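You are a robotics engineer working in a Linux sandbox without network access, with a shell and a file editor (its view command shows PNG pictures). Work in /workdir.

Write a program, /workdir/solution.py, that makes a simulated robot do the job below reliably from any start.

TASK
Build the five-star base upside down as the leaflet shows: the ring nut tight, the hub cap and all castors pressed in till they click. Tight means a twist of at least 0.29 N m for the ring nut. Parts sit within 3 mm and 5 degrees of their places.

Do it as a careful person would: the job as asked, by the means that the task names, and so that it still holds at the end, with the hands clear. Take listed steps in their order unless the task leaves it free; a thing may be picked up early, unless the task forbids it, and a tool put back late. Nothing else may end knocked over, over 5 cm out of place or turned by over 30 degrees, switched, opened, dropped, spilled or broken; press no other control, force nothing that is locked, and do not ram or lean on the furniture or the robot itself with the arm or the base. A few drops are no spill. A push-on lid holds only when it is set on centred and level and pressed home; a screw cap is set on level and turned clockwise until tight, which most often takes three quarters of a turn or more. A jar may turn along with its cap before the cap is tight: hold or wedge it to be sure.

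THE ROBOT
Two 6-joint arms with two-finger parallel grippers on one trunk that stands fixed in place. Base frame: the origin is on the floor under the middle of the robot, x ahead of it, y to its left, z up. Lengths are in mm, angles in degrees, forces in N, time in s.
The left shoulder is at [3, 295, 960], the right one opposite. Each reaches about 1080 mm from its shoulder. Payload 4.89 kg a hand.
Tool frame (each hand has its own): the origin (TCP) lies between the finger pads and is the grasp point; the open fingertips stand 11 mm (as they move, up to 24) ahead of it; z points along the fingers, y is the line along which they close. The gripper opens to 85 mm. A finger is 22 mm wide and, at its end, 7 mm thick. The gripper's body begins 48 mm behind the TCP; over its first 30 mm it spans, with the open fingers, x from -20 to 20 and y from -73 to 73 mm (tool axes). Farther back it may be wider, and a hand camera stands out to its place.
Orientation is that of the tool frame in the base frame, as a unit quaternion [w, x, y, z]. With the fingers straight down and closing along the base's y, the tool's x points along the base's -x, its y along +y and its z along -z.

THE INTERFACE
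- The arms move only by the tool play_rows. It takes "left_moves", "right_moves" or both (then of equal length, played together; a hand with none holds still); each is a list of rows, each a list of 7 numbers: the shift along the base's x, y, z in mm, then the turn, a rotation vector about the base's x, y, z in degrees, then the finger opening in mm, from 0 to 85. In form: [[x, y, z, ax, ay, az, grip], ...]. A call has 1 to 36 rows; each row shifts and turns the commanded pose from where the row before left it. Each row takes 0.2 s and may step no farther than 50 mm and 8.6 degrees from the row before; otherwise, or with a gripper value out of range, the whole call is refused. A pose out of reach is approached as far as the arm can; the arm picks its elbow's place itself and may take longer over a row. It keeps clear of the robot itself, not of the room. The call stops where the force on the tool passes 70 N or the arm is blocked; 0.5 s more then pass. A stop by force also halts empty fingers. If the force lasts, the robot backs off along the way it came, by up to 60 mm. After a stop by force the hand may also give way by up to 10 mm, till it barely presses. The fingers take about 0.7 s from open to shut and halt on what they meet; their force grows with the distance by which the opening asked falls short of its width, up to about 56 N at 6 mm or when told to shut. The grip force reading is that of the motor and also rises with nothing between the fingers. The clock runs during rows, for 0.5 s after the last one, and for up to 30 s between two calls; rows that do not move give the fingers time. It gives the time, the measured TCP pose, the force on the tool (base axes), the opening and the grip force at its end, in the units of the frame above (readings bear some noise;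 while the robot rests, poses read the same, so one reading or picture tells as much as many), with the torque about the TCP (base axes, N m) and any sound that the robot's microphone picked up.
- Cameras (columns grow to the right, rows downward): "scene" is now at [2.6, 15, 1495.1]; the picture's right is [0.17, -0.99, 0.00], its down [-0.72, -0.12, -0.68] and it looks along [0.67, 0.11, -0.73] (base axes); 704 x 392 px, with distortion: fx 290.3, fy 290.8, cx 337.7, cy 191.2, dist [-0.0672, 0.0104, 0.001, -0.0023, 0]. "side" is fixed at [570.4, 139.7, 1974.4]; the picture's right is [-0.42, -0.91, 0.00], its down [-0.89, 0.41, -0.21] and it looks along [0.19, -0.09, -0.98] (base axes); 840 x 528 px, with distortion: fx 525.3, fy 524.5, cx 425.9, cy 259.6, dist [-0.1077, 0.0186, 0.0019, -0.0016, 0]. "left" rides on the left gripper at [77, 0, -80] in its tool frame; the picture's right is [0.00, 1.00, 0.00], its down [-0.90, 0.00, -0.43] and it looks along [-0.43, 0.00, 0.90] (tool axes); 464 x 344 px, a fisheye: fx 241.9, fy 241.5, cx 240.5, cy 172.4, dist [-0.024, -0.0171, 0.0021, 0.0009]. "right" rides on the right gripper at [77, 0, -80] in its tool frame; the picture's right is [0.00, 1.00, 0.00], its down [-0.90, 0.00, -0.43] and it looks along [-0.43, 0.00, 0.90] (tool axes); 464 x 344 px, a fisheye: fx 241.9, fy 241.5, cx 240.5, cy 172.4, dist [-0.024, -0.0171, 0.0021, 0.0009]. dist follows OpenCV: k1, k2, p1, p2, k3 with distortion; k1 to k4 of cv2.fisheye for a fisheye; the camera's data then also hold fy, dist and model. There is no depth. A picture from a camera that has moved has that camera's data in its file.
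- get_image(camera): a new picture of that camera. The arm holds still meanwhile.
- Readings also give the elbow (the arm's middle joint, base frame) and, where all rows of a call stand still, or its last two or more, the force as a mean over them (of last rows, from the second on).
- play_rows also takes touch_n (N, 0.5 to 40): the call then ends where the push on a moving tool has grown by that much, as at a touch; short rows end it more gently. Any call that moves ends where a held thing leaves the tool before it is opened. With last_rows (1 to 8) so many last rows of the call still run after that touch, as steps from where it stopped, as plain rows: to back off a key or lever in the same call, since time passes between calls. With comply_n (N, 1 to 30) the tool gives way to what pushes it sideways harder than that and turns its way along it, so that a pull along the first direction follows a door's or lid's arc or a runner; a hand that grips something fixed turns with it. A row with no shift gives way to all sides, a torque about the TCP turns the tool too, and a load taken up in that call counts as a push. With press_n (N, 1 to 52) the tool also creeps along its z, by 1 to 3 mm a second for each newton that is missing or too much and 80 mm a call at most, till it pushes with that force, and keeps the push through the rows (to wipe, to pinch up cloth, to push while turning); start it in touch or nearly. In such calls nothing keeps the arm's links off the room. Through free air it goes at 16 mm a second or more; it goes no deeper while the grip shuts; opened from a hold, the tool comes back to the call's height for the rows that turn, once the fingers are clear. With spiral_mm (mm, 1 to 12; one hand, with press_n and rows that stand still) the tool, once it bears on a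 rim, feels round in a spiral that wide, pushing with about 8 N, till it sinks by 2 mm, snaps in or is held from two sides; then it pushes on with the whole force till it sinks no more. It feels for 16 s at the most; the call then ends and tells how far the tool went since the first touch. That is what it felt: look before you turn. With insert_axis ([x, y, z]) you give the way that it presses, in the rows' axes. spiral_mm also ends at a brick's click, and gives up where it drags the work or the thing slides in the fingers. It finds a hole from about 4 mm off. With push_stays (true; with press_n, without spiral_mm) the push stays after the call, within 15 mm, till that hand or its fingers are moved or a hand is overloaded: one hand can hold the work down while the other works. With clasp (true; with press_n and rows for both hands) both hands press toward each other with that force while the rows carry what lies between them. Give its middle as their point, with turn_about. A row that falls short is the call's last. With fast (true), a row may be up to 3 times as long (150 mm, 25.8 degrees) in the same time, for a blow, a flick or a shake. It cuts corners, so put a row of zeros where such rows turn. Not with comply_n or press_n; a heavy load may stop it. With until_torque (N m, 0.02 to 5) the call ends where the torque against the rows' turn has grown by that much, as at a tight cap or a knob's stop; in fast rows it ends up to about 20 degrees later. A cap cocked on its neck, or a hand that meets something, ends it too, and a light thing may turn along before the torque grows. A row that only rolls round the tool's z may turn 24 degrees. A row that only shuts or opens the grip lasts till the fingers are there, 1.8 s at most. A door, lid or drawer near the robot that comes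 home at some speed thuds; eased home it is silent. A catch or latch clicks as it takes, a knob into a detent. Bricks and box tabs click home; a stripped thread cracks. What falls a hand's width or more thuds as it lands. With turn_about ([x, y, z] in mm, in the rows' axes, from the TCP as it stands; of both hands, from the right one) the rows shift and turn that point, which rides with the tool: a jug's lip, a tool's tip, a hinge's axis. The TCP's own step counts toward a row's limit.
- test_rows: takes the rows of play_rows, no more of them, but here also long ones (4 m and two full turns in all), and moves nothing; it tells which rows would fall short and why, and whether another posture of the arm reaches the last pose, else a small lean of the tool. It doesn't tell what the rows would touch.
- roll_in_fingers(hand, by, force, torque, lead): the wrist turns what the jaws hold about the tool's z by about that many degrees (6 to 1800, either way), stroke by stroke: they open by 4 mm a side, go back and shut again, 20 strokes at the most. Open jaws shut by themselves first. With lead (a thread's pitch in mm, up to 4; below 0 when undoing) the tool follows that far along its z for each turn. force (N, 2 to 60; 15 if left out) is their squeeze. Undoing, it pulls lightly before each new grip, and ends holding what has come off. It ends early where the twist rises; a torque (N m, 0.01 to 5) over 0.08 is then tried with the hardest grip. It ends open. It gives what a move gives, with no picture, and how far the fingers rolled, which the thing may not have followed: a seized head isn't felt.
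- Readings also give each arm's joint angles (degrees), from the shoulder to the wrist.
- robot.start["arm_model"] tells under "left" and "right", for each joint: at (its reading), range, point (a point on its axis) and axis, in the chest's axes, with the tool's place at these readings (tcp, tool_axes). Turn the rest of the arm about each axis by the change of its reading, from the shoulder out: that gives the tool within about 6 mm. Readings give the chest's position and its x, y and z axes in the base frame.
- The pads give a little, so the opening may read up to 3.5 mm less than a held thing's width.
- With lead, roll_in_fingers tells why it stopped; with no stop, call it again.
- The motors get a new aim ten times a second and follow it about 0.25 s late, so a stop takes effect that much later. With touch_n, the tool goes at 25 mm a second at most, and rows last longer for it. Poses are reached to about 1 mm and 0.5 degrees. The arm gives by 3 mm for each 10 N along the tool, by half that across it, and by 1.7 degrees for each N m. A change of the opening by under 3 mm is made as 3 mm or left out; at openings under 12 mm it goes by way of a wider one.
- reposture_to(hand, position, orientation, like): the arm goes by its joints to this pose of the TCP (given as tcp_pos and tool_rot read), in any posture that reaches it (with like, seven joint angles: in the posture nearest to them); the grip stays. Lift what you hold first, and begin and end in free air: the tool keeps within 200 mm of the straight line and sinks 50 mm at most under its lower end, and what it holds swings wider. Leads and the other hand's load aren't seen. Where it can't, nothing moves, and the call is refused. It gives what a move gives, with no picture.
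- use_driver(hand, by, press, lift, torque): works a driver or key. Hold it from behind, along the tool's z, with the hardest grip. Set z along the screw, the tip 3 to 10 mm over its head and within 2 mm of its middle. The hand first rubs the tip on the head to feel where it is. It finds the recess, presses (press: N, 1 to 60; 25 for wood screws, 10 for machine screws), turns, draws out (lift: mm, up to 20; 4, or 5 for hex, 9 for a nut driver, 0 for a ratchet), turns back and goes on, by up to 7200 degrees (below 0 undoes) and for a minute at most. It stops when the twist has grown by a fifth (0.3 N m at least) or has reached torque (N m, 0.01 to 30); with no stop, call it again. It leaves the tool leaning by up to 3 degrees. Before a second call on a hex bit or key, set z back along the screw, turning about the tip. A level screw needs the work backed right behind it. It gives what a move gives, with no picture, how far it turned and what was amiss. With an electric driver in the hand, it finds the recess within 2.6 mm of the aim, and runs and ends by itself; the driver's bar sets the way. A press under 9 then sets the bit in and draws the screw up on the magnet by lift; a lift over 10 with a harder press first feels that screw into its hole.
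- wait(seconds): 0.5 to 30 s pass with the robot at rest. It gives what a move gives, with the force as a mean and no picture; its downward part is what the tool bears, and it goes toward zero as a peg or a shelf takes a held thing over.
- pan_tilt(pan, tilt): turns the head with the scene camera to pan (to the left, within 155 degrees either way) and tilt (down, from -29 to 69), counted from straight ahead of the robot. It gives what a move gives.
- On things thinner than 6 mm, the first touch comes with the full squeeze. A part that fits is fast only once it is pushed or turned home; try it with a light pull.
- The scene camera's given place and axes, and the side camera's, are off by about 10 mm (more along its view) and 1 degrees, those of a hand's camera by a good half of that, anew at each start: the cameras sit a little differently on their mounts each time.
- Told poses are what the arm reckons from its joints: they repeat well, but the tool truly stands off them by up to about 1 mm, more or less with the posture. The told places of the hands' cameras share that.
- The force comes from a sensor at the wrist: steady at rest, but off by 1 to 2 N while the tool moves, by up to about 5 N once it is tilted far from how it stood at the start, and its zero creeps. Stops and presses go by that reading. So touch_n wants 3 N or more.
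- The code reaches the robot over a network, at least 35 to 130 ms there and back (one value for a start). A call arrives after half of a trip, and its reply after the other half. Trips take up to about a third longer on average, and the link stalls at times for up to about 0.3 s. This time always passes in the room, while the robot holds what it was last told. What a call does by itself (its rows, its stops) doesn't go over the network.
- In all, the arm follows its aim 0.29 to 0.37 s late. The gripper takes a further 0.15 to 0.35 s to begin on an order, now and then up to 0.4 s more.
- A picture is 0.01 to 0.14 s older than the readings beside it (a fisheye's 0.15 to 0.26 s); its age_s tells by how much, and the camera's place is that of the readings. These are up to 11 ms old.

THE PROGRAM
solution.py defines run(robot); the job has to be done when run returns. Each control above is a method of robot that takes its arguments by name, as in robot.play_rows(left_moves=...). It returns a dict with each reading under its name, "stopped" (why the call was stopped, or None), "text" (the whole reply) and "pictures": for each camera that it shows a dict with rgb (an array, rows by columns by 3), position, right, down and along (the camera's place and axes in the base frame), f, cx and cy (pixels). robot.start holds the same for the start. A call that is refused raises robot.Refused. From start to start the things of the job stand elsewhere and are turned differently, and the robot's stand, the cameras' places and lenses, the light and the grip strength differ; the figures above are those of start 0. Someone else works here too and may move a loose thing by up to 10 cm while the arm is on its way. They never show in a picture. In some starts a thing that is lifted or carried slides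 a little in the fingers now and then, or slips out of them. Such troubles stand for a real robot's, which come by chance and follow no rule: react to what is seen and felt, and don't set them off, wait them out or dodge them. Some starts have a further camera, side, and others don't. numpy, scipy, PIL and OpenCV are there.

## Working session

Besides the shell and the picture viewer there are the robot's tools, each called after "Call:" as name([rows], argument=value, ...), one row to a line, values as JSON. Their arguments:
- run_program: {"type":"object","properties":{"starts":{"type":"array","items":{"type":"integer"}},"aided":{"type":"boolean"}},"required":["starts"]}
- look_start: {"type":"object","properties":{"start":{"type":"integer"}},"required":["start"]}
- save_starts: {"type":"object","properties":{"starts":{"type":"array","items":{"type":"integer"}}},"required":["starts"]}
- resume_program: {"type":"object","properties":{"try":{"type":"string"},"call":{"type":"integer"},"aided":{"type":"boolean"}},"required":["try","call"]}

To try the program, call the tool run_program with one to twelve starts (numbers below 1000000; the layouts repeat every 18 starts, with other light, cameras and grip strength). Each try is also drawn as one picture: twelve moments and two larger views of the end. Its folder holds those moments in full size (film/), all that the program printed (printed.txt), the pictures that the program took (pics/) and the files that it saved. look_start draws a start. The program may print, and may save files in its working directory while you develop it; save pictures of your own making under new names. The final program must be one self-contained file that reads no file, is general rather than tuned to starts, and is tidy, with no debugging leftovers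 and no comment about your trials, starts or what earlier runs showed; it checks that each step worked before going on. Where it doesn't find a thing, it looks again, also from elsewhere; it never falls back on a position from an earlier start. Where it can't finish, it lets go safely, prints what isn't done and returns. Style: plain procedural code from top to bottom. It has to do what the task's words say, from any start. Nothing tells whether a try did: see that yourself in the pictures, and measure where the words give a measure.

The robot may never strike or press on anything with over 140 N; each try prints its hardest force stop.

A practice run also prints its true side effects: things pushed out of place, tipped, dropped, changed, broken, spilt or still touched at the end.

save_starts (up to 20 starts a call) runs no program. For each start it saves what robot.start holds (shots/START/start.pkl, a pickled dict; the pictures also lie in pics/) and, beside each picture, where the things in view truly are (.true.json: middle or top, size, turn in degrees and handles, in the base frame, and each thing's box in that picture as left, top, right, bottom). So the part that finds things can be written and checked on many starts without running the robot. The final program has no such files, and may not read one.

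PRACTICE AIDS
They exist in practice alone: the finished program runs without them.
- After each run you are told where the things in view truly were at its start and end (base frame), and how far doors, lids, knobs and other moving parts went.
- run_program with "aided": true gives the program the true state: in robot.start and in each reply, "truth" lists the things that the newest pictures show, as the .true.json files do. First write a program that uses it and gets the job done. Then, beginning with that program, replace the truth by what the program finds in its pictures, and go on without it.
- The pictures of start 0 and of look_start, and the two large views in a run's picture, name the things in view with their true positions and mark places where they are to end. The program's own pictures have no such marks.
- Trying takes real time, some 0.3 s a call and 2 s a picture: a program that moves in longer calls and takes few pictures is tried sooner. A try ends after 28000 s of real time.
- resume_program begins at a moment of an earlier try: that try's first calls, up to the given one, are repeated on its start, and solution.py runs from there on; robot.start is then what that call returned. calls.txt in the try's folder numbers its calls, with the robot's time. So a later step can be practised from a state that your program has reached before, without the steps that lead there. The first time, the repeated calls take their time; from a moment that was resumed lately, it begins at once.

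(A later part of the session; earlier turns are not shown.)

```bash
cd /workdir; wc -l src/*.py; cat src/a_geometry.py src/b_vision.py
```

```text
  246 src/a_geometry.py
  168 src/b_vision.py
  196 src/c_finding.py
  276 src/d_planning.py
  129 src/e_moving.py
  132 src/f_keeping.py
  254 src/g_building.py
   25 src/z_debug.py
 1426 total
"""Builds the five-star base upside down, in the order of the leaflet.

Every part is a small model of convex prisms. The hand cameras find the parts by these models,
and the same models keep the hands clear. Lengths are in mm, angles in degrees, forces in N.
"""
from functools import lru_cache
from itertools import product
from operator import itemgetter
from types import SimpleNamespace as Record

import cv2
import numpy as np

# ---------------------------------------------------------------------------------- geometry

X, Y, Z = np.eye(3)
first = itemgetter(0)


def turn(axis, degrees):
    """The rotation matrix about an axis."""
    return cv2.Rodrigues(np.radians(degrees) * np.asarray(axis, float))[0]


def turn_vector(rotation):
    """The rotation vector of a rotation matrix, in degrees."""
    return np.degrees(cv2.Rodrigues(np.ascontiguousarray(rotation))[0].ravel())


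def swing(start, end):
    """The smallest rotation that takes one unit vector to another."""
    axis = np.cross(start, end)
    return turn(unit(axis), np.degrees(np.arctan2(length(axis), np.dot(start, end))))


def frame(place=(0, 0, 0), rotation=np.eye(3)):
    pose = np.eye(4)
    pose[:3, :3], pose[:3, 3] = rotation, place
    return pose


def inverse(pose):
    return frame(-pose[:3, :3].T @ pose[:3, 3], pose[:3, :3].T)


def shifted(pose, shift):
    return frame(pose[:3, 3] + shift, pose[:3, :3])


def turned(pose, rotation, pivot):
    return frame(pivot, rotation) @ shifted(pose, -pivot)


def apply(pose, points):
    return points @ pose[:3, :3].T + pose[:3, 3]


def length(vectors):
    return np.sqrt(np.sum(np.square(vectors), axis=-1))


def unit(vectors):
    return vectors / (length(vectors)[..., None] + 1e-12)


def angle_between(one, other):
    return np.degrees(np.arccos(np.clip(np.dot(one, other), -1, 1)))


def heading(vector):
    return np.degrees(np.arctan2(vector[1], vector[0]))


def wrapped(angle, period=360):
    return (angle + period / 2) % period - period / 2


# ------------------------------------------------------------------------------------ models

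TABLE, BOARD, BLACK, GREY, ALLOY, MIRROR, PALE, POCKET, HOLE, WHITE, ORANGE, HAND = range(12)
# How each paint may look: its least and most brightness and its warmth of colour (the table has
# 1 of each), then how far it passes for colourless, dark, white and orange.
LOOKS = np.array([(0.6, 1.0, 1, 0, 0, 0, 0), (0.35, 0.55, 1.2, 0, 0, 0, 0),
                  (0.05, 0.3, 0, 1, 1, 0, 0), (0.35, 0.8, 0, 1, 0.1, 0, 0),
                  (0.45, 1.3, 0, 1, 0, 0.3, 0), (0.1, 1.3, np.nan, 0, 0, 0, 0),
                  (0.1, 1.3, np.nan, 0.7, 0, 0.4, 0), (0.2, 0.44, 0, 1, 0.4, 0, 0),
                  (0, 0.04, np.nan, 0.7, 0.4, 0, 0), (1.01, 1.4, 0.3, 0.9, 0, 0.9, 0),
                  (0.32, 0.7, 3, 0, 0, 0, 1), (0.05, 0.7, 0, 0, 0, 0, 0)])


def prism(outline, low, high, paint, sides=None, pose=np.eye(4)):
    """A convex outline (anticlockwise) drawn out from low to high along the pose's z."""
    outline = np.asarray(outline, float)
    count = len(outline)
    lower, upper = (np.c_[outline, np.full(count, z)] for z in (low, high))
    normals = np.r_[unit(np.cross(np.roll(lower, -1, 0) - lower, Z)), [-Z, Z]] @ pose[:3, :3].T
    lower, upper = apply(pose, lower), apply(pose, upper)
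    edges = []
    for i in range(count):
        j = (i + 1) % count
        edges.append((upper[i], upper[j], normals[i], normals[-1]))
        if high - low > 0.5:
            edges.append((lower[i], lower[j], normals[i], normals[-2]))
            edges.append((lower[j], upper[j], normals[i], normals[j]))
    samples = []
    for start, end, one, other in edges:
        pieces = max(1, round(length(end - start) / 3.5))
        samples += [(start + (end - start) * (k + 0.5) / pieces, unit(end - start), one, other)
                    for k in range(pieces)]
    return Record(normals=normals, offsets=np.sum(normals * np.r_[lower, lower[:1], upper[:1]], 1),
                  paints=[paint if sides is None else sides] * count + [paint] * 2,
                  samples=np.array(samples), corners=np.r_[lower, upper])


def circle(radius, x=0, y=0):
    count = 2 * int(np.clip(3.6 * np.sqrt(radius), 5, 30))
    angles = np.arange(count) * 2 * np.pi / count
    radius *= 1 + (np.pi / count) ** 2 / 3
    return np.c_[x + radius * np.cos(angles), y + radius * np.sin(angles)]


def taper(start, end, half_start, half_end):
    return [(start, -half_start), (end, -half_end), (end, half_end), (start, half_start)]


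def box(x0, x1, y0, y1):
    return [(x0, y0), (x1, y0), (x1, y1), (x0, y1)]


def mark(outline, height, paint, pose=np.eye(4)):
    """A flat patch on a face: the mouth of a hole or of a pocket."""
    return prism(outline, height - 0.1, height + 0.1, paint, pose=pose)


def solid(*prisms, middle=None):
    corners = np.concatenate([p.corners for p in prisms])
    middle = (corners.min(0) + corners.max(0)) / 2 if middle is None else np.array(middle, float)
    samples = np.concatenate([p.samples for p in prisms])
    return Record(normals=np.concatenate([p.normals for p in prisms]).astype(np.float32),
                  offsets=np.concatenate([p.offsets for p in prisms]).astype(np.float32),
                  paints=np.concatenate([p.paints for p in prisms]),
                  firsts=np.cumsum([0] + [len(p.paints) for p in prisms[:-1]]),
                  prisms=prisms, samples=samples, corners=corners, middle=middle,
                  radius=length(corners - middle).max())


def rail(x):
    """Half the width of a leg's beam, x from its first hole."""
    return 15.1 - (x - 30) * 0.0186


PIN, SOCKET = 34.4, 194.4   # from the hub's axis to a leg's first hole, and on to its socket
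STEM = np.array([19.7, 0, -56.4])       # the tip of a castor's stem, from between its wheels
STAR = [turn(Z, 72 * k) for k in range(5)]
FLIP = frame(rotation=turn(X, 180))
AXLE = frame(rotation=turn(X, -90))
HOOD = [(28.2 * np.cos(a), 28.2 * np.sin(a)) for a in np.radians(np.linspace(72, 207, 12))]

# Each part has z up as it sits in the finished base, and its origin on its axis.
SHAPES = {
    "hub": solid(prism(circle(62), 0, 4, BLACK), prism(circle(17.1), 4, 49.5, BLACK),
                 prism(circle(17.1), 49.5, 71.3, ALLOY), mark(circle(11.6), 73.3, HOLE),
                 *[prism(circle(3.2, *(spoke @ X * radius)[:2]), 4, 19.6, ALLOY, MIRROR)
                   for spoke in STAR for radius in (PIN, PIN + 18.1)]),
    "leg": solid(prism(taper(-10, 30.2, 13, 13), 5, 29.8, ALLOY, MIRROR),
                 prism(taper(30, 186, rail(30), rail(186)), 0, 29.8, ALLOY, MIRROR),
                 prism(circle(16, SOCKET), 0, 29.8, ALLOY, MIRROR),
                 mark(circle(8.45, SOCKET), 29.8, POCKET),
                 mark(circle(3.8), 29.8, HOLE), mark(circle(3.8, 18.1), 29.8, HOLE),
                 *[mark(taper(x, min(x + 16.3, 179), rail(x) - 3.25, rail(x + 16) - 3.25), 29.8,
                        POCKET) for x in 33.5 + 19.4 * np.arange(8)]),
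    "plate": solid(prism(circle(59.6), 0, 3.4, BLACK), prism(circle(24.9), 3.4, 17.8, BLACK),
                   mark(circle(17.6), 17.8, MIRROR)),
    "nut": solid(prism(circle(27.3), 0, 17.6, ORANGE), mark(circle(17.7), 17.6, MIRROR),
                 mark(circle(17.7), 0, MIRROR, FLIP)),
    "cap": solid(prism(circle(10), 0, 10.5, BLACK), prism(circle(18.6), 10.5, 21, BLACK)),
    "bush": solid(prism(circle(7.85), 0, 20, WHITE, PALE),
                  prism(circle(11.9), 20, 27, WHITE, PALE),
                  mark(circle(5.6), 27, HOLE), mark(circle(5.6), 0, HOLE, FLIP)),
    "castor": solid(prism(circle(24.5), 6.6, 20.7, GREY, pose=AXLE),
                    prism(circle(24.5), -20.7, -6.6, GREY, pose=AXLE),
                    prism(circle(18.85), -22, 22, BLACK, pose=AXLE),
                    prism(HOOD, -19.8, 19.8, BLACK, pose=AXLE),
                    prism(circle(9, STEM[0]), -36.5, -2, BLACK),
                    prism(circle(5, STEM[0]), STEM[2], -36.5, ALLOY, PALE), middle=(0, 0, 0)),
    "leg board": solid(prism(box(-203, 203, -150, 150), 0, 9, BOARD),
                       prism(circle(16, 130, -108), 9, 22, BOARD)),
    "castor board": solid(prism(box(-129, 129, -151, 151), 0, 9, BOARD),
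                          *[prism(circle(14, x, y), 9, 31, BOARD)
                            for x, y in ((95, 113), (95, 13), (10, 113), (10, 13), (10, -87))],
                          *[prism(circle(5, -80, y), 9, 27, BOARD) for y in range(-110, 120, 56)]),
}


def thing(kind, pose, shape=None):
    return Record(kind=kind, pose=pose, shape=shape or SHAPES[kind], fitted=False)


def middle(item):
    return apply(item.pose, item.shape.middle)


def corners(item):
    return apply(item.pose, item.shape.corners)


def cast(items, eye, rays):
    """Distance, paint and surface normal where each unit ray from the eye first meets a thing."""
    far, paint, normal = np.full(len(rays), np.inf), np.full(len(rays), TABLE), 0 * rays + Z
    for item in items:
        shape, towards = item.shape, middle(item) - eye
        near = np.flatnonzero(towards @ towards - (rays @ towards) ** 2 < shape.radius ** 2)
        if not len(near):
            continue
        slope = (rays[near] @ item.pose[:3, :3]).astype(np.float32) @ shape.normals.T
        room = shape.offsets - shape.normals @ apply(inverse(item.pose), eye).astype(np.float32)
        reach = room / np.where(slope == 0, np.float32(1e-9), slope)
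        entries = np.where(slope < 0, reach, -np.inf)
        enter = np.maximum.reduceat(entries, shape.firsts, axis=1)
        leave = np.minimum.reduceat(np.where(slope < 0, np.inf, reach), shape.firsts, axis=1)
        enter = np.where((enter < leave) & (enter > 0), enter, np.inf).min(1)
        hit = enter < far[near]
        face = np.argmax(entries[hit] == enter[hit, None], axis=1)
        near = near[hit]
        far[near], paint[near] = enter[hit], shape.paints[face]
        normal[near] = shape.normals[face] @ item.pose[:3, :3].T
    return far, paint, normal


def fingertip(opening):
    """How far the fingertips stand ahead of the TCP."""
    return np.sqrt(57.15 ** 2 - (opening / 2 - 5.1) ** 2) - 32.2


@lru_cache
def hand_shape(opening):
    """The fingers, their links and the gripper's body in the tool frame."""
    half, tip = opening / 2, fingertip(opening)
    parts = [prism(circle(38), -150, -72, HAND), prism(box(-20, 20, -14, 14), -72, -50, HAND)]
    for side in (1, -1):
        pose = frame(rotation=np.array([side * Y, Z, side * X]).T)
        pad = [(half, tip), (half, tip - 38), (half + 15, tip - 38), (half + 7.5, tip)]
        link = [(half + 6, tip - 38), (half, tip - 45), (5, -75), (50, -92),
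                (half + 32, tip - 53), (half + 28, tip - 44)]
        parts += [prism(pad, -11, 11, HAND, pose=pose), prism(link, -18, 18, HAND, pose=pose)]
    return solid(*parts)
# ------------------------------------------------------------------------------------ seeing

HANDS = ("left", "right")
MOUNT = {hand: np.eye(4) for hand in HANDS}     # each camera's true place in its told frame
WOOD = {}                                       # the table's colour as each camera sees it


def new_view(hand, picture, tool, opening):
    axes = np.array([picture["right"], picture["down"], picture["along"]], float).T
    left, _, right = np.linalg.svd(axes)
    return Record(hand=hand, told=frame(picture["position"], left @ right), maps=None,
                  rgb=np.asarray(picture["rgb"]), bend=np.array(picture["dist"], float),
                  focus=np.array([picture["f"], picture["fy"]]),
                  centre=np.array([picture["cx"], picture["cy"]]),
                  gripper=thing("hand", tool, hand_shape(round(opening))))


def camera(view):
    return view.told @ MOUNT[view.hand]


def project(view, points):
    """The pixels of points in a fisheye picture."""
    local = apply(inverse(camera(view)), points)
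    aside = length(local[..., :2]) + 1e-9
    angle = np.minimum(np.arctan2(aside, local[..., 2]), 1.3)
    bent = angle * (1 + angle ** 2 * np.polyval(view.bend[::-1], angle ** 2))
    return local[..., :2] * (bent / aside)[..., None] * view.focus + view.centre


def in_picture(view, pixels):
    size = np.array(view.rgb.shape[1::-1])
    return (np.all((pixels > 5) & (pixels < size - 6), axis=-1)
            & (length((pixels - view.centre) / view.focus) < 0.95))


def sample(image, pixels):
    return cv2.remap(image, pixels.astype(np.float32), None, cv2.INTER_LINEAR)


def learn_wood(views):
    """Takes the commonest light colour in the upper halves of the pictures for the table's."""
    for hand in HANDS:
        colours = np.concatenate([v.rgb[20:190:4, 60:400:4].reshape(-1, 3)
                                  for v in views if v.hand == hand]) + 1.0
        light = colours[colours.sum(1) > np.percentile(colours.sum(1), 70)]
        WOOD[hand] = np.median(light, axis=0)


def maps(view):
    """Brightness and warmth for finding edges, and how much each pixel is like each paint."""
    if view.maps is None:
        rgb = cv2.GaussianBlur(view.rgb.astype(np.float32), (0, 0), 0.7)
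        red, green, blue = cv2.split((rgb + 4) / (WOOD[view.hand] + 4).astype(np.float32))
        light = (red + green + blue) / 3
        warmth = np.log(red / blue)
        neutral = (ramp(warmth, -0.04, -0.14) * ramp(warmth, -0.56, -0.44)
                   * ramp(np.log(green ** 2 / (red * blue)), 0.26, 0.14))
        likeness = [neutral, neutral * ramp(light, 0.42, 0.26), neutral * ramp(light, 0.6, 0.9),
                    ramp(warmth, 0.7, 1.0)]
        view.maps = Record(edges=cv2.merge([light, red - 0.72 * blue]), paints=cv2.merge(likeness),
                           warmth=warmth)
    return view.maps


def ramp(values, none, full):
    return np.clip((values - none) / (full - none), 0, 1).astype(np.float32)


def outline(view, item, others):
    """The thing's edges that the view should show, with the change of look across each."""
    eye = camera(view)[:3, 3]
    points, along, one, other = np.moveaxis(item.shape.samples, 1, 0)
    sight = points - apply(inverse(item.pose), eye)
    faces_one, faces_other = np.sum(one * sight, 1) < 0, np.sum(other * sight, 1) < 0
    keep = (faces_one != faces_other) | (faces_one & (np.sum(one * other, 1) < 0.6))
    keep &= in_picture(view, project(view, apply(item.pose, points)))
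    points, along = points[keep], along[keep]
    sight = apply(item.pose, points) - eye
    across = unit(np.cross(sight, along @ item.pose[:3, :3].T))
    step = across * length(sight)[:, None] * 1.2 / view.focus[0]
    scene = [item, view.gripper] + [o for o in others if o is not item]
    far, paint, normal = (np.split(found, 3) for found in
                          cast(scene, eye, unit(np.r_[sight, sight - step, sight + step])))
    before, after = LOOKS[paint[1]], LOOKS[paint[2]]
    lighter = 1.0 * (after[:, 0] > before[:, 1]) - (after[:, 1] < before[:, 0])
    warmer = np.nan_to_num(after[:, 2] - before[:, 2])
    warmer = np.sign(warmer) * (abs(warmer) > 0.5)
    keep = (far[0] > length(sight) - 1) & (paint[1] != HAND) & (paint[2] != HAND)
    keep &= (paint[1] != paint[2]) | (np.sum(normal[1] * normal[2], 1) < 0.6)
    weight = np.where((lighter != 0) | (warmer != 0), 1, 0.3)
    return Record(view=view, item=item, points=points[keep], along=along[keep], across=across[keep],
                  lighter=lighter[keep], warmer=warmer[keep], weight=weight[keep])


def find_edges(line, reach):
    """Looks across each expected edge for the picture's own, up to reach pixels away."""
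    view, pose = line.view, line.item.pose
    points = apply(pose, line.points)
    pixels = project(view, points)
    along = unit(project(view, points + 0.1 * line.along @ pose[:3, :3].T) - pixels)
    line.normal = along[:, ::-1] * (1, -1)
    side = np.sum((project(view, points + 0.1 * line.across) - pixels) * line.normal, 1)
    line.normal *= np.sign(side)[:, None]
    steps = np.arange(-reach - 1.5, reach + 1.51, 0.5)
    strip = pixels[:, None] + steps[:, None] * line.normal[:, None]
    profile = sum(sample(maps(view).edges, strip + k * along[:, None]) for k in (-1, 0, 1)) / 3
    rise, steps = profile[:, 4:] - profile[:, :-4], steps[2:-2]
    lighter = np.where(line.lighter[:, None] == 0, abs(rise[..., 0]),
                       np.maximum(rise[..., 0] * line.lighter[:, None], 0))
    strength = np.hypot(lighter, 2 * np.maximum(rise[..., 1] * line.warmer[:, None], 0))
    peaks = (strength[:, 1:-1] >= strength[:, :-2]) & (strength[:, 1:-1] > strength[:, 2:])
    merit = np.sqrt(strength[:, 1:-1]) * peaks * np.exp(-0.7 * (steps[1:-1] / reach) ** 2)
    rows, best = np.arange(len(points)), np.argmax(merit, axis=1) + 1
    low, top, high = (strength[rows, best + k] for k in (-1, 0, 1))
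    offset = steps[best] + np.clip(0.25 * (low - high) / np.minimum(low + high - 2 * top, -1e-6),
                                   -0.5, 0.5)
    line.found = pixels + offset[:, None] * line.normal
    line.trust = line.weight * ramp(top, 0.03, 0.12) * peaks.any(1)


def edge_errors(line):
    """How many pixels each edge is off, and how that changes with a shift of its point."""
    points = apply(line.item.pose, line.points)
    pixels = project(line.view, points + np.r_[[0 * X], 0.1 * np.eye(3)][:, None])
    errors = np.sum((pixels - line.found) * line.normal, axis=-1)
    return errors[0], (errors[1:] - errors[0]).T / 0.1, points


def fit(items, views, others, slack, axes=np.eye(3), reaches=(6, 4, 2.5, 2), calibrate=None):
    """Moves things as one till their edges lie on the pictures'; gives the share that match.

    slack is how far they are likely to be off along and about the axes (three mm, three degrees).
    With calibrate, that hand's camera is moved on its mount as well.
    """
    spread = np.r_[slack, [8, 8, 8, 1.5, 1.5, 1.5] if calibrate else []]
    moved, score = np.zeros(len(spread)), 0
    for reach in reaches:
        lines = [outline(view, item, others) for view, item in product(views, items)]
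        lines = [line for line in lines if len(line.points)]
        if sum(line.weight.sum() for line in lines) < 10:
            return 0
        for line in lines:
            find_edges(line, reach)
        trust = np.concatenate([line.trust for line in lines])
        for _ in range(4):
            errors, slopes, pivot = [], [], middle(items[0])
            for line in lines:
                error, slope, points = edge_errors(line)
                blocks = [slope @ axes, np.radians(np.cross(points - pivot, slope)) @ axes]
                if calibrate:
                    eye = camera(line.view)
                    blocks += [-slope @ eye[:3, :3],
                               -np.radians(np.cross(points - eye[:3, 3], slope)) @ eye[:3, :3]]
                errors.append(error)
                slopes.append(np.hstack(blocks))
            errors, slopes = np.concatenate(errors), np.concatenate(slopes)
            weighted = slopes.T * trust / (1 + (errors / (0.3 * reach)) ** 2) / 4
            step = -np.linalg.solve(weighted @ slopes + np.diag(spread ** -2.0),
                                    weighted @ errors + moved / spread ** 2)
            moved += step
            for item in items:
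                item.pose = shifted(turned(item.pose, turn(axes @ step[3:6], 1), pivot),
                                    axes @ step[:3])
            if calibrate:
                MOUNT[calibrate] = MOUNT[calibrate] @ frame(step[6:9], turn(step[9:], 1))
        score = trust @ ramp(abs(errors), 1.6, 0.8) / sum(line.weight.sum() for line in lines)
    return score
```

```bash
cd /workdir; cat src/c_finding.py src/d_planning.py
```

```text
# ----------------------------------------------------------------------------------- finding

TOP = 740                                       # the height of the table
SCENE = Record(parts=[], boards=[], backdrop=[], front=None)
COUNTS = {"hub": 1, "plate": 1, "leg": 5, "castor": 5, "nut": 1, "bush": 5, "cap": 1}
# How each part may rest: its lean from upright, after what yaw it looks the same, and a step of yaw.
RESTS = {"hub": [(0, 72, 6)], "plate": [(0, 1, 1)], "leg": [(0, 360, 5)], "nut": [(0, 1, 1)],
         "castor": [(0, 360, 20), (90, 360, 45), (-90, 360, 45)],
         "bush": [(0, 1, 1), (78.6, 360, 20), (180, 1, 1)], "cap": [(0, 1, 1), (180, 1, 1)]}
FLAT = (3, 3, 0.05, 0.05, 0.05, 3)              # the slack of a thing that can only slide
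# Bare metal is dark or white as the light falls, so there the outline has to count.
STRESS = {"leg": (1, 0.3, 0, 1), "bush": (0.8, 0.6, 1, 1)}


def ground(spot):
    """The height of the table or of a board at a spot."""
    return TOP + 9 * any(np.all(abs(apply(inverse(b.pose), spot)) < b.shape.corners.max(0) + 999 * Z)
                         for b in SCENE.boards)


def resting(kind, lean, yaw, spot):
    """A part with its middle over the spot, resting on what is there."""
    item = thing(kind, frame(rotation=turn(Z, yaw) @ turn(X, lean)))
    shift = spot - middle(item)
    shift[2] = ground(spot) - corners(item)[:, 2].min()
    return thing(kind, shifted(item.pose, shift))


def lattice(centre, half, pitch):
    """A level grid of points that reaches half (along x, along y) to each side of the centre."""
    rows, columns = (pitch * np.arange(-n, n + 1) for n in np.broadcast_to(half, 2) // pitch)
    return centre + rows[:, None, None] * X + columns[:, None] * Y


def fill(image, points, value):
    """Paints the convex hull of the points."""
    cv2.fillConvexPoly(image, cv2.convexHull(np.round(points * 4).astype(np.int32)), value, shift=2)


def visible(view, points, others=()):
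    """1 for points that lie in the picture with neither the hand nor another thing in line."""
    free = np.ones(view.rgb.shape[:2], np.float32)
    for item in [view.gripper, *others]:
        for part in item.shape.prisms:
            fill(free, project(view, apply(item.pose, part.corners)), 0)
    pixels = project(view, points)
    return sample(cv2.erode(free, np.ones((5, 5))), pixels) * in_picture(view, pixels)


def best_views(views, item, count):
    """The views that show most of a thing, largest and with the least slant."""
    def merit(view):
        sight = camera(view)[:3, 3] - middle(item)
        shown = visible(view, apply(item.pose, item.shape.samples[None, ::5, 0])).mean()
        return shown ** 2 * sight[2] / length(sight) ** 2
    return sorted(views, key=merit, reverse=True)[:count]


def mosaic(views, points, layer, others=()):
    """A map's values on a grid of points, each from the view most nearly above it, and which
    points were seen at all."""
    values, best = None, np.zeros(points.shape[:2])
    for view in views:
        steep = unit(camera(view)[:3, 3] - points)[..., 2] * visible(view, points, others)
        seen = sample(getattr(maps(view), layer), project(view, points))
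        values = 0 * seen if values is None else values
        better = steep > np.maximum(best, 0.45)
        values[better], best[better] = seen[better], steep[better]
    return values, np.float32(best > 0)


def agreement(item, eye, centre, pitch, paints, seen):
    """For each shift of a part over a map: its paints' overlap with the map's, and their sum."""
    rays = unit(lattice(centre, 1.05 * item.shape.radius + 14, pitch) - eye)
    paint = cast([item], eye, rays.reshape(-1, 3))[1].reshape(rays.shape[:2])
    stress = np.float32(STRESS.get(item.kind, (1, 0.8, 0.3, 1)))
    expected, paints = np.float32(LOOKS[paint, 3:]) * stress, paints * stress
    rim = np.ones((2 * int(6 / pitch) + 1,) * 2)
    window = cv2.dilate(np.float32(paint != TABLE), rim) * (paint != MIRROR)
    weights = cv2.merge([window, np.sum(expected ** 2, -1)])
    total = cv2.matchTemplate(cv2.merge([np.sum(paints ** 2, -1), 0.8 * seen + 0.2]), weights,
                              cv2.TM_CCORR)
    return np.array([2 * cv2.matchTemplate(paints, expected, cv2.TM_CCORR), total])


def guesses(kind, views, others, centre, half):
    """Resting poses, best first, that suit the paints of the views as seen from above."""
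    pitch, found = np.clip(SHAPES[kind].radius // 10, 3, 5), []
    for lean, period, step in RESTS[kind]:
        height = np.ptp(corners(thing(kind, frame(rotation=turn(X, lean))))[:, 2])
        level = np.array([*centre[:2], TOP + (20 if kind == "hub" else height + 3)])
        layer = mosaic(views, lattice(level, half, pitch), "paints", others)
        for yaw in range(0, period, step):
            overlap, total = agreement(resting(kind, lean, yaw, level), level + 2000 * Z, level,
                                       pitch, *layer)
            score = overlap / total
            for peak in np.argwhere((score == cv2.dilate(score, np.ones((7, 7)))) & (score > 0.25)):
                spot = np.r_[level[:2] + pitch * (peak - np.array(score.shape) // 2), TOP]
                found.append(Record(score=score[tuple(peak)], lean=lean, yaw=yaw, spot=spot))
    return sorted(found, key=lambda guess: -guess.score)


def recognise(rivals, views, others, reach):
    """Of rival poses of one part, each within reach of the truth, fits the best; gives it with
    its merit, which is 1 where all its edges and paints are seen as they should be."""
    kind, spot, radius = rivals[0].kind, middle(rivals[0]), rivals[0].shape.radius
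    views, pitch = best_views(views, rivals[0], 3), np.clip(radius / 30, 1, 3)
    wide = lattice(spot, 1.05 * radius + 14 + reach, pitch)
    layers = [(camera(v)[:3, 3], mosaic([v], wide, "paints", others)) for v in views[:2]]

    def slide(item):
        centre = np.array([*middle(item)[:2], spot[2]])
        overlap, total = sum(agreement(item, eye, centre, pitch, *layer) for eye, layer in layers)
        peak = np.unravel_index(np.argmax(overlap / total), total.shape)
        shift = spot - centre + np.r_[pitch * (peak - np.array(total.shape) // 2), 0]
        return overlap[peak] / total[peak], thing(kind, shifted(item.pose, shift))

    def settle(items, count):
        best, tried = (0, items[0]), []
        for _, item in sorted(map(slide, items), key=first, reverse=True):
            if len(tried) < count and all(length(corners(item) - c).max() > 8 for c in tried):
                tried.append(corners(item))
                lean = 8 if kind in ("castor", "bush") else 1
                edges = fit([item], views, others, [5, 5, 4, lean, lean, 8], reaches=(7, 4, 3, 2))
                best = max(best, (edges * slide(item)[0], item), key=first)
        return best

    best = settle(rivals, 2)
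    pose = best[1].pose
    if kind == "castor" and abs(pose[2, 1]) > 0.5:
        level = turned(pose, swing(pose[:3, 1], np.sign(pose[2, 1]) * Z), pose[:3, 3])
        for start in [pose] + [turned(level, turn(a, 14), pose[:3, 3]) for a in (X, Y, -X, -Y)]:
            for side in (0, 180):
                spins = [frame(rotation=turn(Z, side) @ turn(Y, a)) for a in range(0, 360, 15)]
                best = max(best, settle([thing(kind, start @ s) for s in spins], 2), key=first)
            if best[0] > 0.5:
                break
    elif kind != "castor":
        level_off(best[1], views, others)
    return best


def level_off(item, views, others):
    """Sets a part exactly as it rests on level ground, if the views agree as well with that."""
    axis = item.pose[:3, 2]
    lean = min((rest[0] for rest in RESTS[item.kind]), key=lambda a: abs(a - angle_between(axis, Z)))
    axis_at_rest = turn(Z, heading(axis)) @ turn(Y, lean) @ Z
    level = thing(item.kind, turned(item.pose, swing(axis, axis_at_rest), middle(item)))
    level.pose = shifted(level.pose, (ground(middle(item)) - corners(level)[:, 2].min()) * Z)
    if length(corners(level) - corners(item)).max() < 6:
        score = fit([level], views, others, FLAT, reaches=(4, 2.5, 2))
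        if score > 0.92 * fit([item], views, others, [1] * 6, reaches=(2,)):
            item.pose = level.pose


def search(kind, views, others, count, centre=(780, 140), half=(370, 800)):
    """Looks through the views for up to count parts of a kind, besides the things known."""
    left, found = guesses(kind, views, others, centre, half), []
    for _ in range(count + 4):
        if not left or len(found) == count:
            break
        spot = left[0].spot
        rivals = [resting(kind, guess.lean, guess.yaw, spot) for guess in left
                  if length(guess.spot - spot) < 20][:16]
        merit, item = recognise(rivals, views, others + found, 24)
        left = [guess for guess in left if length(guess.spot - spot) >= 20]
        if merit > 0.3:
            found.append(item)
            item.merit = merit  #DBG
            footprint = cv2.convexHull(np.float32(corners(item)[:, :2]))
            left = [g for g in left if cv2.pointPolygonTest(footprint, g.spot[:2], True) < -8]
    return found


def find_furniture(views):
    """Finds the table's front edge and the two boards with what stands on them."""
    points = lattice(np.array([780, 140, TOP + 9.0]), (370, 800), 2)
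    warmth = mosaic(views, points, "warmth")[0]
    brown = np.uint8((warmth > 0.22) & (warmth < 0.7))
    for operation, size in ((cv2.MORPH_OPEN, 5), (cv2.MORPH_CLOSE, 25)):
        brown = cv2.morphologyEx(brown, operation, np.ones((size, size)))
    lines = cv2.findContours(brown, cv2.RETR_EXTERNAL, cv2.CHAIN_APPROX_SIMPLE)[0]
    poses = []
    for line in sorted(lines, key=cv2.contourArea)[-2:]:
        centre, _, yaw = cv2.minAreaRect(np.float32(points[line[:, 0, 1], line[:, 0, 0], :2]))
        poses.append(frame([*centre, TOP], turn(Z, wrapped(yaw, 90))))
    poses.sort(key=lambda pose: -pose[1, 3])
    SCENE.boards = [thing(kind, pose) for kind, pose in zip(("leg board", "castor board"), poses)]
    warmth, seen = mosaic(views, points - 9 * Z, "warmth")
    wood = ((warmth > -0.15) & (seen > 0))[:, 250:550].mean(1)
    SCENE.front = points[np.argmax(wood > 0.5), 0, 0]
    # What lies behind the boards is not part of the job.
    rear, left = SCENE.boards[0].pose[:2, 3] + (218, -150)
    blocks = [(rear - 45, left - 300, 30), (rear, 1000, 70), (rear + 60, 1000, 300)]
    SCENE.backdrop = [thing("backdrop", frame(TOP * Z), solid(
        *[prism(box(x, 1340, -800, y), 0, height, BOARD) for x, y, height in blocks]))]
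# ---------------------------------------------------------------------------------- planning

DOWN = np.diag([-1.0, 1, -1])
SPINS = np.array([frame(rotation=turn(Z, yaw)) for yaw in range(0, 360, 15)])
ROUND = ("plate", "nut", "cap", "bush")
CORNER = np.array([350, -850])                  # where the height maps begin
SHOULDERS = {"left": np.array([60, 420, 960]), "right": np.array([60, -420, 960])}
LENS, SIGHT = np.array([77, 0, -80]), np.array([-0.43, 0, 0.903])   # the camera on the tool


def wrist(hand, place, pointing):
    """The joints of the wrist, from the tool inwards, its middle link and the arm's stretch."""
    shoulder = SHOULDERS[hand]
    side = np.sign(shoulder[1])
    outer = place - 242 * pointing
    away = outer - shoulder
    azimuth = (np.arctan2(away[..., 1], away[..., 0])
               + side * np.arcsin(np.minimum(134 / length(away[..., :2]), 1)))
    across = np.stack([-np.sin(azimuth), np.cos(azimuth), 0 * azimuth], -1)
    link = unit(np.cross(pointing, across))
    inner = outer - 100 * link
    forearm = inner + 134 * side * across
    joints = [outer, inner, (inner + forearm) / 2, forearm, 0.85 * forearm + 0.15 * shoulder]
    return Record(joints=np.stack(joints, -2), link=link, stretch=length(forearm - shoulder))


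def roll_of(hand, tools):
    """The angle of the arm's last joint, anticlockwise as seen from behind the tool."""
    link = wrist(hand, tools[..., :3, 3], tools[..., :3, 2]).link
    return np.degrees(np.arctan2(-np.sum(link * tools[..., :3, 1], -1),
                                 -np.sum(link * tools[..., :3, 0], -1)))


def tool_at(hand, place, pointing, roll):
    x = turn(pointing, -roll) @ -wrist(hand, place, pointing).link
    return frame(place, np.array([x, np.cross(pointing, x), pointing]).T)


def in_reach(hand, tools, rise=0):
    stretch = wrist(hand, tools[..., :3, 3] + rise * Z, tools[..., :3, 2]).stretch
    return (stretch < 808) & (abs(roll_of(hand, tools)) < 168) & (tools[..., 2, 2] < -0.48)


@lru_cache
def hand_points(opening, width):
    """Points on the fingers, open and on a thing of that width, on the gripper and the camera."""
    points = [(x, y, -50) for x in (-20, 0, 20) for y in (-14, 0, 14)]
    points += [(x, y, z) for x in (62, 77, 92) for y in (-14, 14) for z in (-72, -108)]
    points += [(x, y, z) for x, y in circle(38)[::4] for z in (-72, -110, -150, -190)]
    for side, half in product((1, -1), (opening / 2, width / 2)):
        tip = fingertip(2 * half)
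        points += [(x, side * (half + y), tip) for x in (-11, -4, 4, 11) for y in (0, 7.5)]
        points += [(x, side * (half + y), tip - z) for x in (-11, 11)
                   for y, z in ((0, 13), (10, 13), (0, 26), (13, 26))]
        points += [(x, side * (half + y), tip - z) for x in (-18, 0, 18)
                   for y, z in ((0, 42), (16, 42), (32, 46), (32, 80))]
    return np.array(points)


def skin(item):
    """Points on a part, in its own frame."""
    return item.shape.samples[::4, 0]


def height_maps(things, margins=(1, 2, 5, 9, 45)):
    """How high the things stand over each mm of the table, widened by each of the margins."""
    blocks = [apply(item.pose, part.corners) for item in things for part in item.shape.prisms]
    heights = {margin: np.full((1000, 1900), TOP, np.uint16) for margin in margins}
    for block in sorted(blocks, key=lambda points: points[:, 2].max()):
        hull = cv2.convexHull(np.round(block[:, 1::-1] - CORNER[::-1]).astype(np.int32))
        for margin, image in heights.items():
            cv2.fillConvexPoly(image, hull, round(block[:, 2].max()))
            cv2.polylines(image, [hull], True, round(block[:, 2].max()), 2 * margin)
    return heights


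def sunk(heights, points):
    """How far the lowest of each set of points lies under a height map; below 0 if all are clear."""
    cells = np.clip(points[..., :2] + 0.5 - CORNER, 0, np.array(heights.shape) - 1).astype(np.int32)
    return np.max(heights[cells[..., 0], cells[..., 1]] - points[..., 2], axis=-1)


def carried(poses, points):
    return points @ np.swapaxes(poses[..., :3, :3], -1, -2) + poses[..., None, :3, 3]


def surroundings(*without):
    return [item for item in SCENE.boards + SCENE.backdrop + SCENE.parts
            if not any(item is other for other in without)]


def hand_costs(hand, tools, points, heights, rise=70):
    """How awkward each tool pose is; endless where the arm can't take it or rise from it."""
    costs = np.full(tools.shape[:-2], np.inf)
    able = in_reach(hand, tools) & in_reach(hand, tools, rise)
    tools = tools[able]
    arm, points = wrist(hand, tools[:, :3, 3], tools[:, :3, 2]), carried(tools, points)
    cost = (4 * (1 + tools[:, 2, 2]) + (roll_of(hand, tools) / 170) ** 2
            + ramp(arm.stretch, 770, 808) + 2 * ramp(-tools[:, 2, 0], 0.2, 0.8))
    for margin, price in ((1, np.inf), (2, 8), (5, 2), (9, 0.7)):
        cost[sunk(heights[margin], points) > -1] += price
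    cost[sunk(heights[45], arm.joints - 60 * Z) > 0] = np.inf
    costs[able] = cost
    return costs


def viewpoint(hand, point, like, distance):
    """A pose, turned much like the one given, from which the hand's camera looks at a point."""
    outward = turn(Z, heading(point - SHOULDERS[hand]))
    tools = []
    for lean, yaw in product(range(0, 61, 6), range(0, 360, 15)):
        rotation = outward @ turn(Y, -lean) @ outward.T @ turn(Z, yaw) @ DOWN
        tools.append(frame(point - rotation @ (LENS + distance * SIGHT), rotation))
    tools = np.array(tools)
    unlike = np.arccos(np.clip((np.sum(tools[:, :3, :3] * like, (1, 2)) - 1) / 2, -1, 1))
    slant = ramp(tools[:, 2, :3] @ SIGHT, -0.85, -0.4)
    heights, points = height_maps(surroundings()), hand_points(85, 85) + 10 * Z
    for rise in (0, 30, 60, 100):
        costs = hand_costs(hand, frame(rise * Z) @ tools, points, heights, 0) + 3 * (unlike + slant)
        if np.isfinite(costs.min()):
            return shifted(tools[np.argmin(costs)], rise * Z)
    return None


def grips_round(point, floor, width, leans, yaws=(0,), price=0, pose=np.eye(4)):
    """Grips on a point from above, leaning about the line of closing, the pads above the floor."""
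    grips, height = [], point[2] - floor
    for yaw, lean in product(yaws, leans):
        rotation, slant = turn(Z, yaw) @ turn(Y, -lean) @ DOWN, np.radians(abs(lean))
        inset = min(height / (2 * np.sin(slant) + 1e-9), 11)
        depth = min((height - inset * np.sin(slant)) / np.cos(slant), 15.5)
        place = point - rotation @ (np.sign(lean) * (11 - inset), 0, fingertip(width) - depth)
        grips.append(Record(pose=pose @ frame(place, rotation), width=width, opening=width + 11,
                            price=price))
    return grips


LEANS = (0, 15, -15, 30, -30, 45, -45)
LYING = frame(rotation=turn(Y, 78.6))           # has z up where a bush lies on its side
GRIPS = {
    "hub": grips_round((0, 0, 58), 42, 34, LEANS[:5], range(0, 360, 15)),
    "leg": (grips_round((62, 0, 22), 9, 29, LEANS, (0,))
            + grips_round((62, 0, 22), 9, 29, LEANS, (180,), 3)
            + grips_round((100, 0, 22), 9, 28, LEANS, (0, 180), 4)),
    "plate": grips_round((0, 0, 15.5), 5.5, 50, LEANS),
    "nut": grips_round((0, 0, 14.5), 3, 55, LEANS),
    "cap": grips_round((0, 0, 19.5), 11.5, 37, LEANS),
    "bush": (grips_round((0, 0, 24.5), 15, 24, LEANS)
             + grips_round((0, 0, -8), -18, 16, LEANS[:5], pose=FLIP)
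             + grips_round((-22, 0, 4.6), -5, 24, (0, 20, -20, 40, -40), (0, 180), 1, LYING)
             + grips_round((-2, 0, 0.6), -5, 16, (-50,), (0,), 1, LYING)
             + grips_round((-2, 0, 0.6), -5, 16, (50,), (180,), 1, LYING)),
    "castor": (grips_round((0, 0, 0), -20, 44, LEANS, (180,))
               + grips_round((0, 0, 0), -20, 44, LEANS, (0,), 2)
               + grips_round((0, 0, 0), -20, 56, (45,), (90, -90))
               + grips_round((0, 0, 0), -20, 56, (-45,), (90, -90), 2)
               + [grip for side in (AXLE, FLIP @ AXLE)
                  for height, floor, price in ((4, -11, 0), (16, 4, 1))
                  for grip in grips_round((0, 0, height), floor, 56, LEANS[:5], (90, -90), price, side)
                  + grips_round((0, 0, height), floor, 54, (0, 20, -20), (60, 120, -60, -120), price + 1, side)]),
}


def same_poses(kind, pose):
    """The poses in which a part looks as it does in this one."""
    if kind not in ROUND:
        return pose[None]
    y = unit(np.cross(Z + 0.01 * X, pose[:3, 2]))
    return frame(pose[:3, 3], np.array([np.cross(y, pose[:3, 2]), y, pose[:3, 2]]).T) @ SPINS


def grip_costs(kind, poses, heights):
    """The cost of each hand (first axis) on a part in each of the poses with each grip (last)."""
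    return np.array([np.stack([grip.price + hand_costs(hand, poses @ grip.pose,
                                                       hand_points(grip.opening, grip.width), heights)
                               for grip in GRIPS[kind]], -1) for hand in HANDS])


def free_poses(part):
    """Poses in which a part can be laid down on patches of the table that are to stay free."""
    legs = [thing("leg", goal_poses("leg", place)[0]) for place in places("leg")]
    kind, heights = part.kind, height_maps(surroundings(part) + legs, (1, 9))
    free = np.uint8(heights[1] == TOP)
    free[:int(SCENE.front - CORNER[0])] = 0
    left, right = (int(board.pose[1, 3] - CORNER[1]) for board in SCENE.boards)
    free[:, left:] = free[:, :right] = 0
    room, poses = cv2.distanceTransform(free, cv2.DIST_L2, 5), []
    for _ in range(7):
        row, column = np.unravel_index(np.argmax(room), room.shape)
        spot = np.array([*(CORNER + (row, column)), TOP], float)
        cv2.circle(room, (int(column), int(row)), 80, 0, -1)
        for lean, period, _ in RESTS[kind][kind == "castor":2 + (kind == "castor")]:
            for yaw in range(0, period, 30):
                item = resting(kind, lean, yaw, spot)
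                if sunk(heights[9], apply(item.pose, skin(item))) < 1:
                    poses.append(same_poses(kind, item.pose))
    return np.array(poses)


def plan(item, goals, stops):
    """For each hand and grip, the cost of getting a part into one of the goal poses, and where
    to take it first if it may be laid down and taken anew so many times on the way."""
    kind, heights = item.kind, height_maps(surroundings(item))
    # A bush is let go above its seat, where the fingertips meet the leg, and slides home.
    costs = grip_costs(kind, frame(8 * Z * (kind == "bush")) @ goals, heights)
    costs[:, (goals[:, None] @ [grip.pose for grip in GRIPS[kind]])[..., 2, 2] > -0.68] = np.inf
    loose = height_maps([p for p in surroundings(item) if not p.fitted], (2,))[2]
    costs[:, sunk(loose, carried(goals, skin(item))) > 2] = np.inf
    if kind == "castor":        # once fitted, it stands in the way of taking others close by
        for other in parts(kind, False):
            near = length((goals[:, :3, 3] - middle(other))[:, :2]) < 125
            costs[:, near] += 12 * (other is not item)
    ahead, targets, direct = costs.min(1), goals[costs.argmin(1)], np.ones(costs[:, 0].shape, bool)
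    rests = free_poses(item) if stops else []
    if len(rests):
        costs = grip_costs(kind, rests, heights)
        for _ in range(stops):
            onward = (costs + ahead[:, None, None]).min((0, 2, 3))
            through = (costs + onward[:, None, None] + 6).reshape(2, -1, costs.shape[-1])
            better = through.min(1) < ahead
            targets[better] = rests.reshape(-1, 4, 4)[through.argmin(1)][better]
            ahead, direct = np.minimum(ahead, through.min(1)), direct & ~better
    return Record(ahead=ahead, targets=targets, direct=direct)


def choose(item, way):
    """The cheapest hand and grip to take a part with, given the way on from there."""
    poses = same_poses(item.kind, item.pose)
    costs = grip_costs(item.kind, poses, height_maps(surroundings(item))) + way.ahead[:, None]
    hand, pose, grip = np.unravel_index(np.argmin(costs), costs.shape)
    return Record(cost=costs.min(), item=item, hand=HANDS[hand], pose=poses[pose],
                  grip=GRIPS[item.kind][grip], target=way.targets[hand, grip],
                  direct=way.direct[hand, grip])


def parts(kind, fitted=None):
    return [p for p in SCENE.parts if p.kind == kind and fitted in (None, p.fitted)]


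def places(kind):
    """The empty places for a kind of part: what carries each, and where on that it lies."""
    hub = parts("hub")[0]
    if kind == "leg":
        seats = [(hub, frame(spoke @ X * PIN, spoke)) for spoke in STAR]
    elif kind == "bush":
        seats = [(leg, frame((SOCKET, 0, 9.8))) for leg in parts("leg", True)]
    elif kind == "castor":
        seats = [(bush, frame(4.9 * Z)) for bush in parts("bush", True)]
    else:
        seats = [(hub, frame({"plate": 29.8, "nut": 54, "cap": 62.8}[kind] * Z))]
    return [Record(carrier=carrier, seat=seat) for carrier, seat in seats
            if all(length(middle(thing(kind, carrier.pose @ seat)) - middle(p)) > 90
                   for p in parts(kind, True))]


def goal_poses(kind, place):
    spins = np.eye(4)[None] if kind == "leg" else SPINS
    return place.carrier.pose @ place.seat @ spins @ frame(-STEM * (kind == "castor"))


def building_site():
    """The pose of the hub that leaves most room for the star and is within easiest reach."""
    heights = height_maps(surroundings(*parts("hub"), *parts("leg")), (6, 14, 25, 40))
    between = (SCENE.boards[0].pose[1, 3] + SCENE.boards[1].pose[1, 3]) / 2
    sites = np.array([frame((SCENE.front + x, between + y, TOP), turn(Z, yaw)) for x, y, yaw
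                      in product(range(130, 320, 10), range(-80, 90, 10), range(0, 72, 4))])
    beam = [(x, y, 0) for x in (60, 90, 120, 150, 180, 205, 229, 243) for y in (-14, 14)]
    star = carried(sites, np.concatenate([np.array(beam) @ spoke.T for spoke in STAR]))
    sockets = carried(sites, np.array([spoke @ X * (PIN + SOCKET) for spoke in STAR]))
    costs = sum(price * (sunk(heights[margin], star.reshape(len(sites), 5, -1, 3)) > 0).sum(1)
                for margin, price in ((6, 30), (14, 3), (25, 1.5), (40, 0.5)))
    overhang = SCENE.front - sockets[..., 0]
    costs += np.sum(ramp(overhang, -15, 15) + 10 * ramp(overhang, 15, 70), 1)
    costs += np.sum(ramp(length((sockets - SHOULDERS["right"])[..., :2]), 880, 1040), 1)
    costs += 8 * ramp(length((sites[:, :3, 3] - SHOULDERS["left"])[:, :2]), 780, 900)
    return sites[np.argmin(costs)]
```

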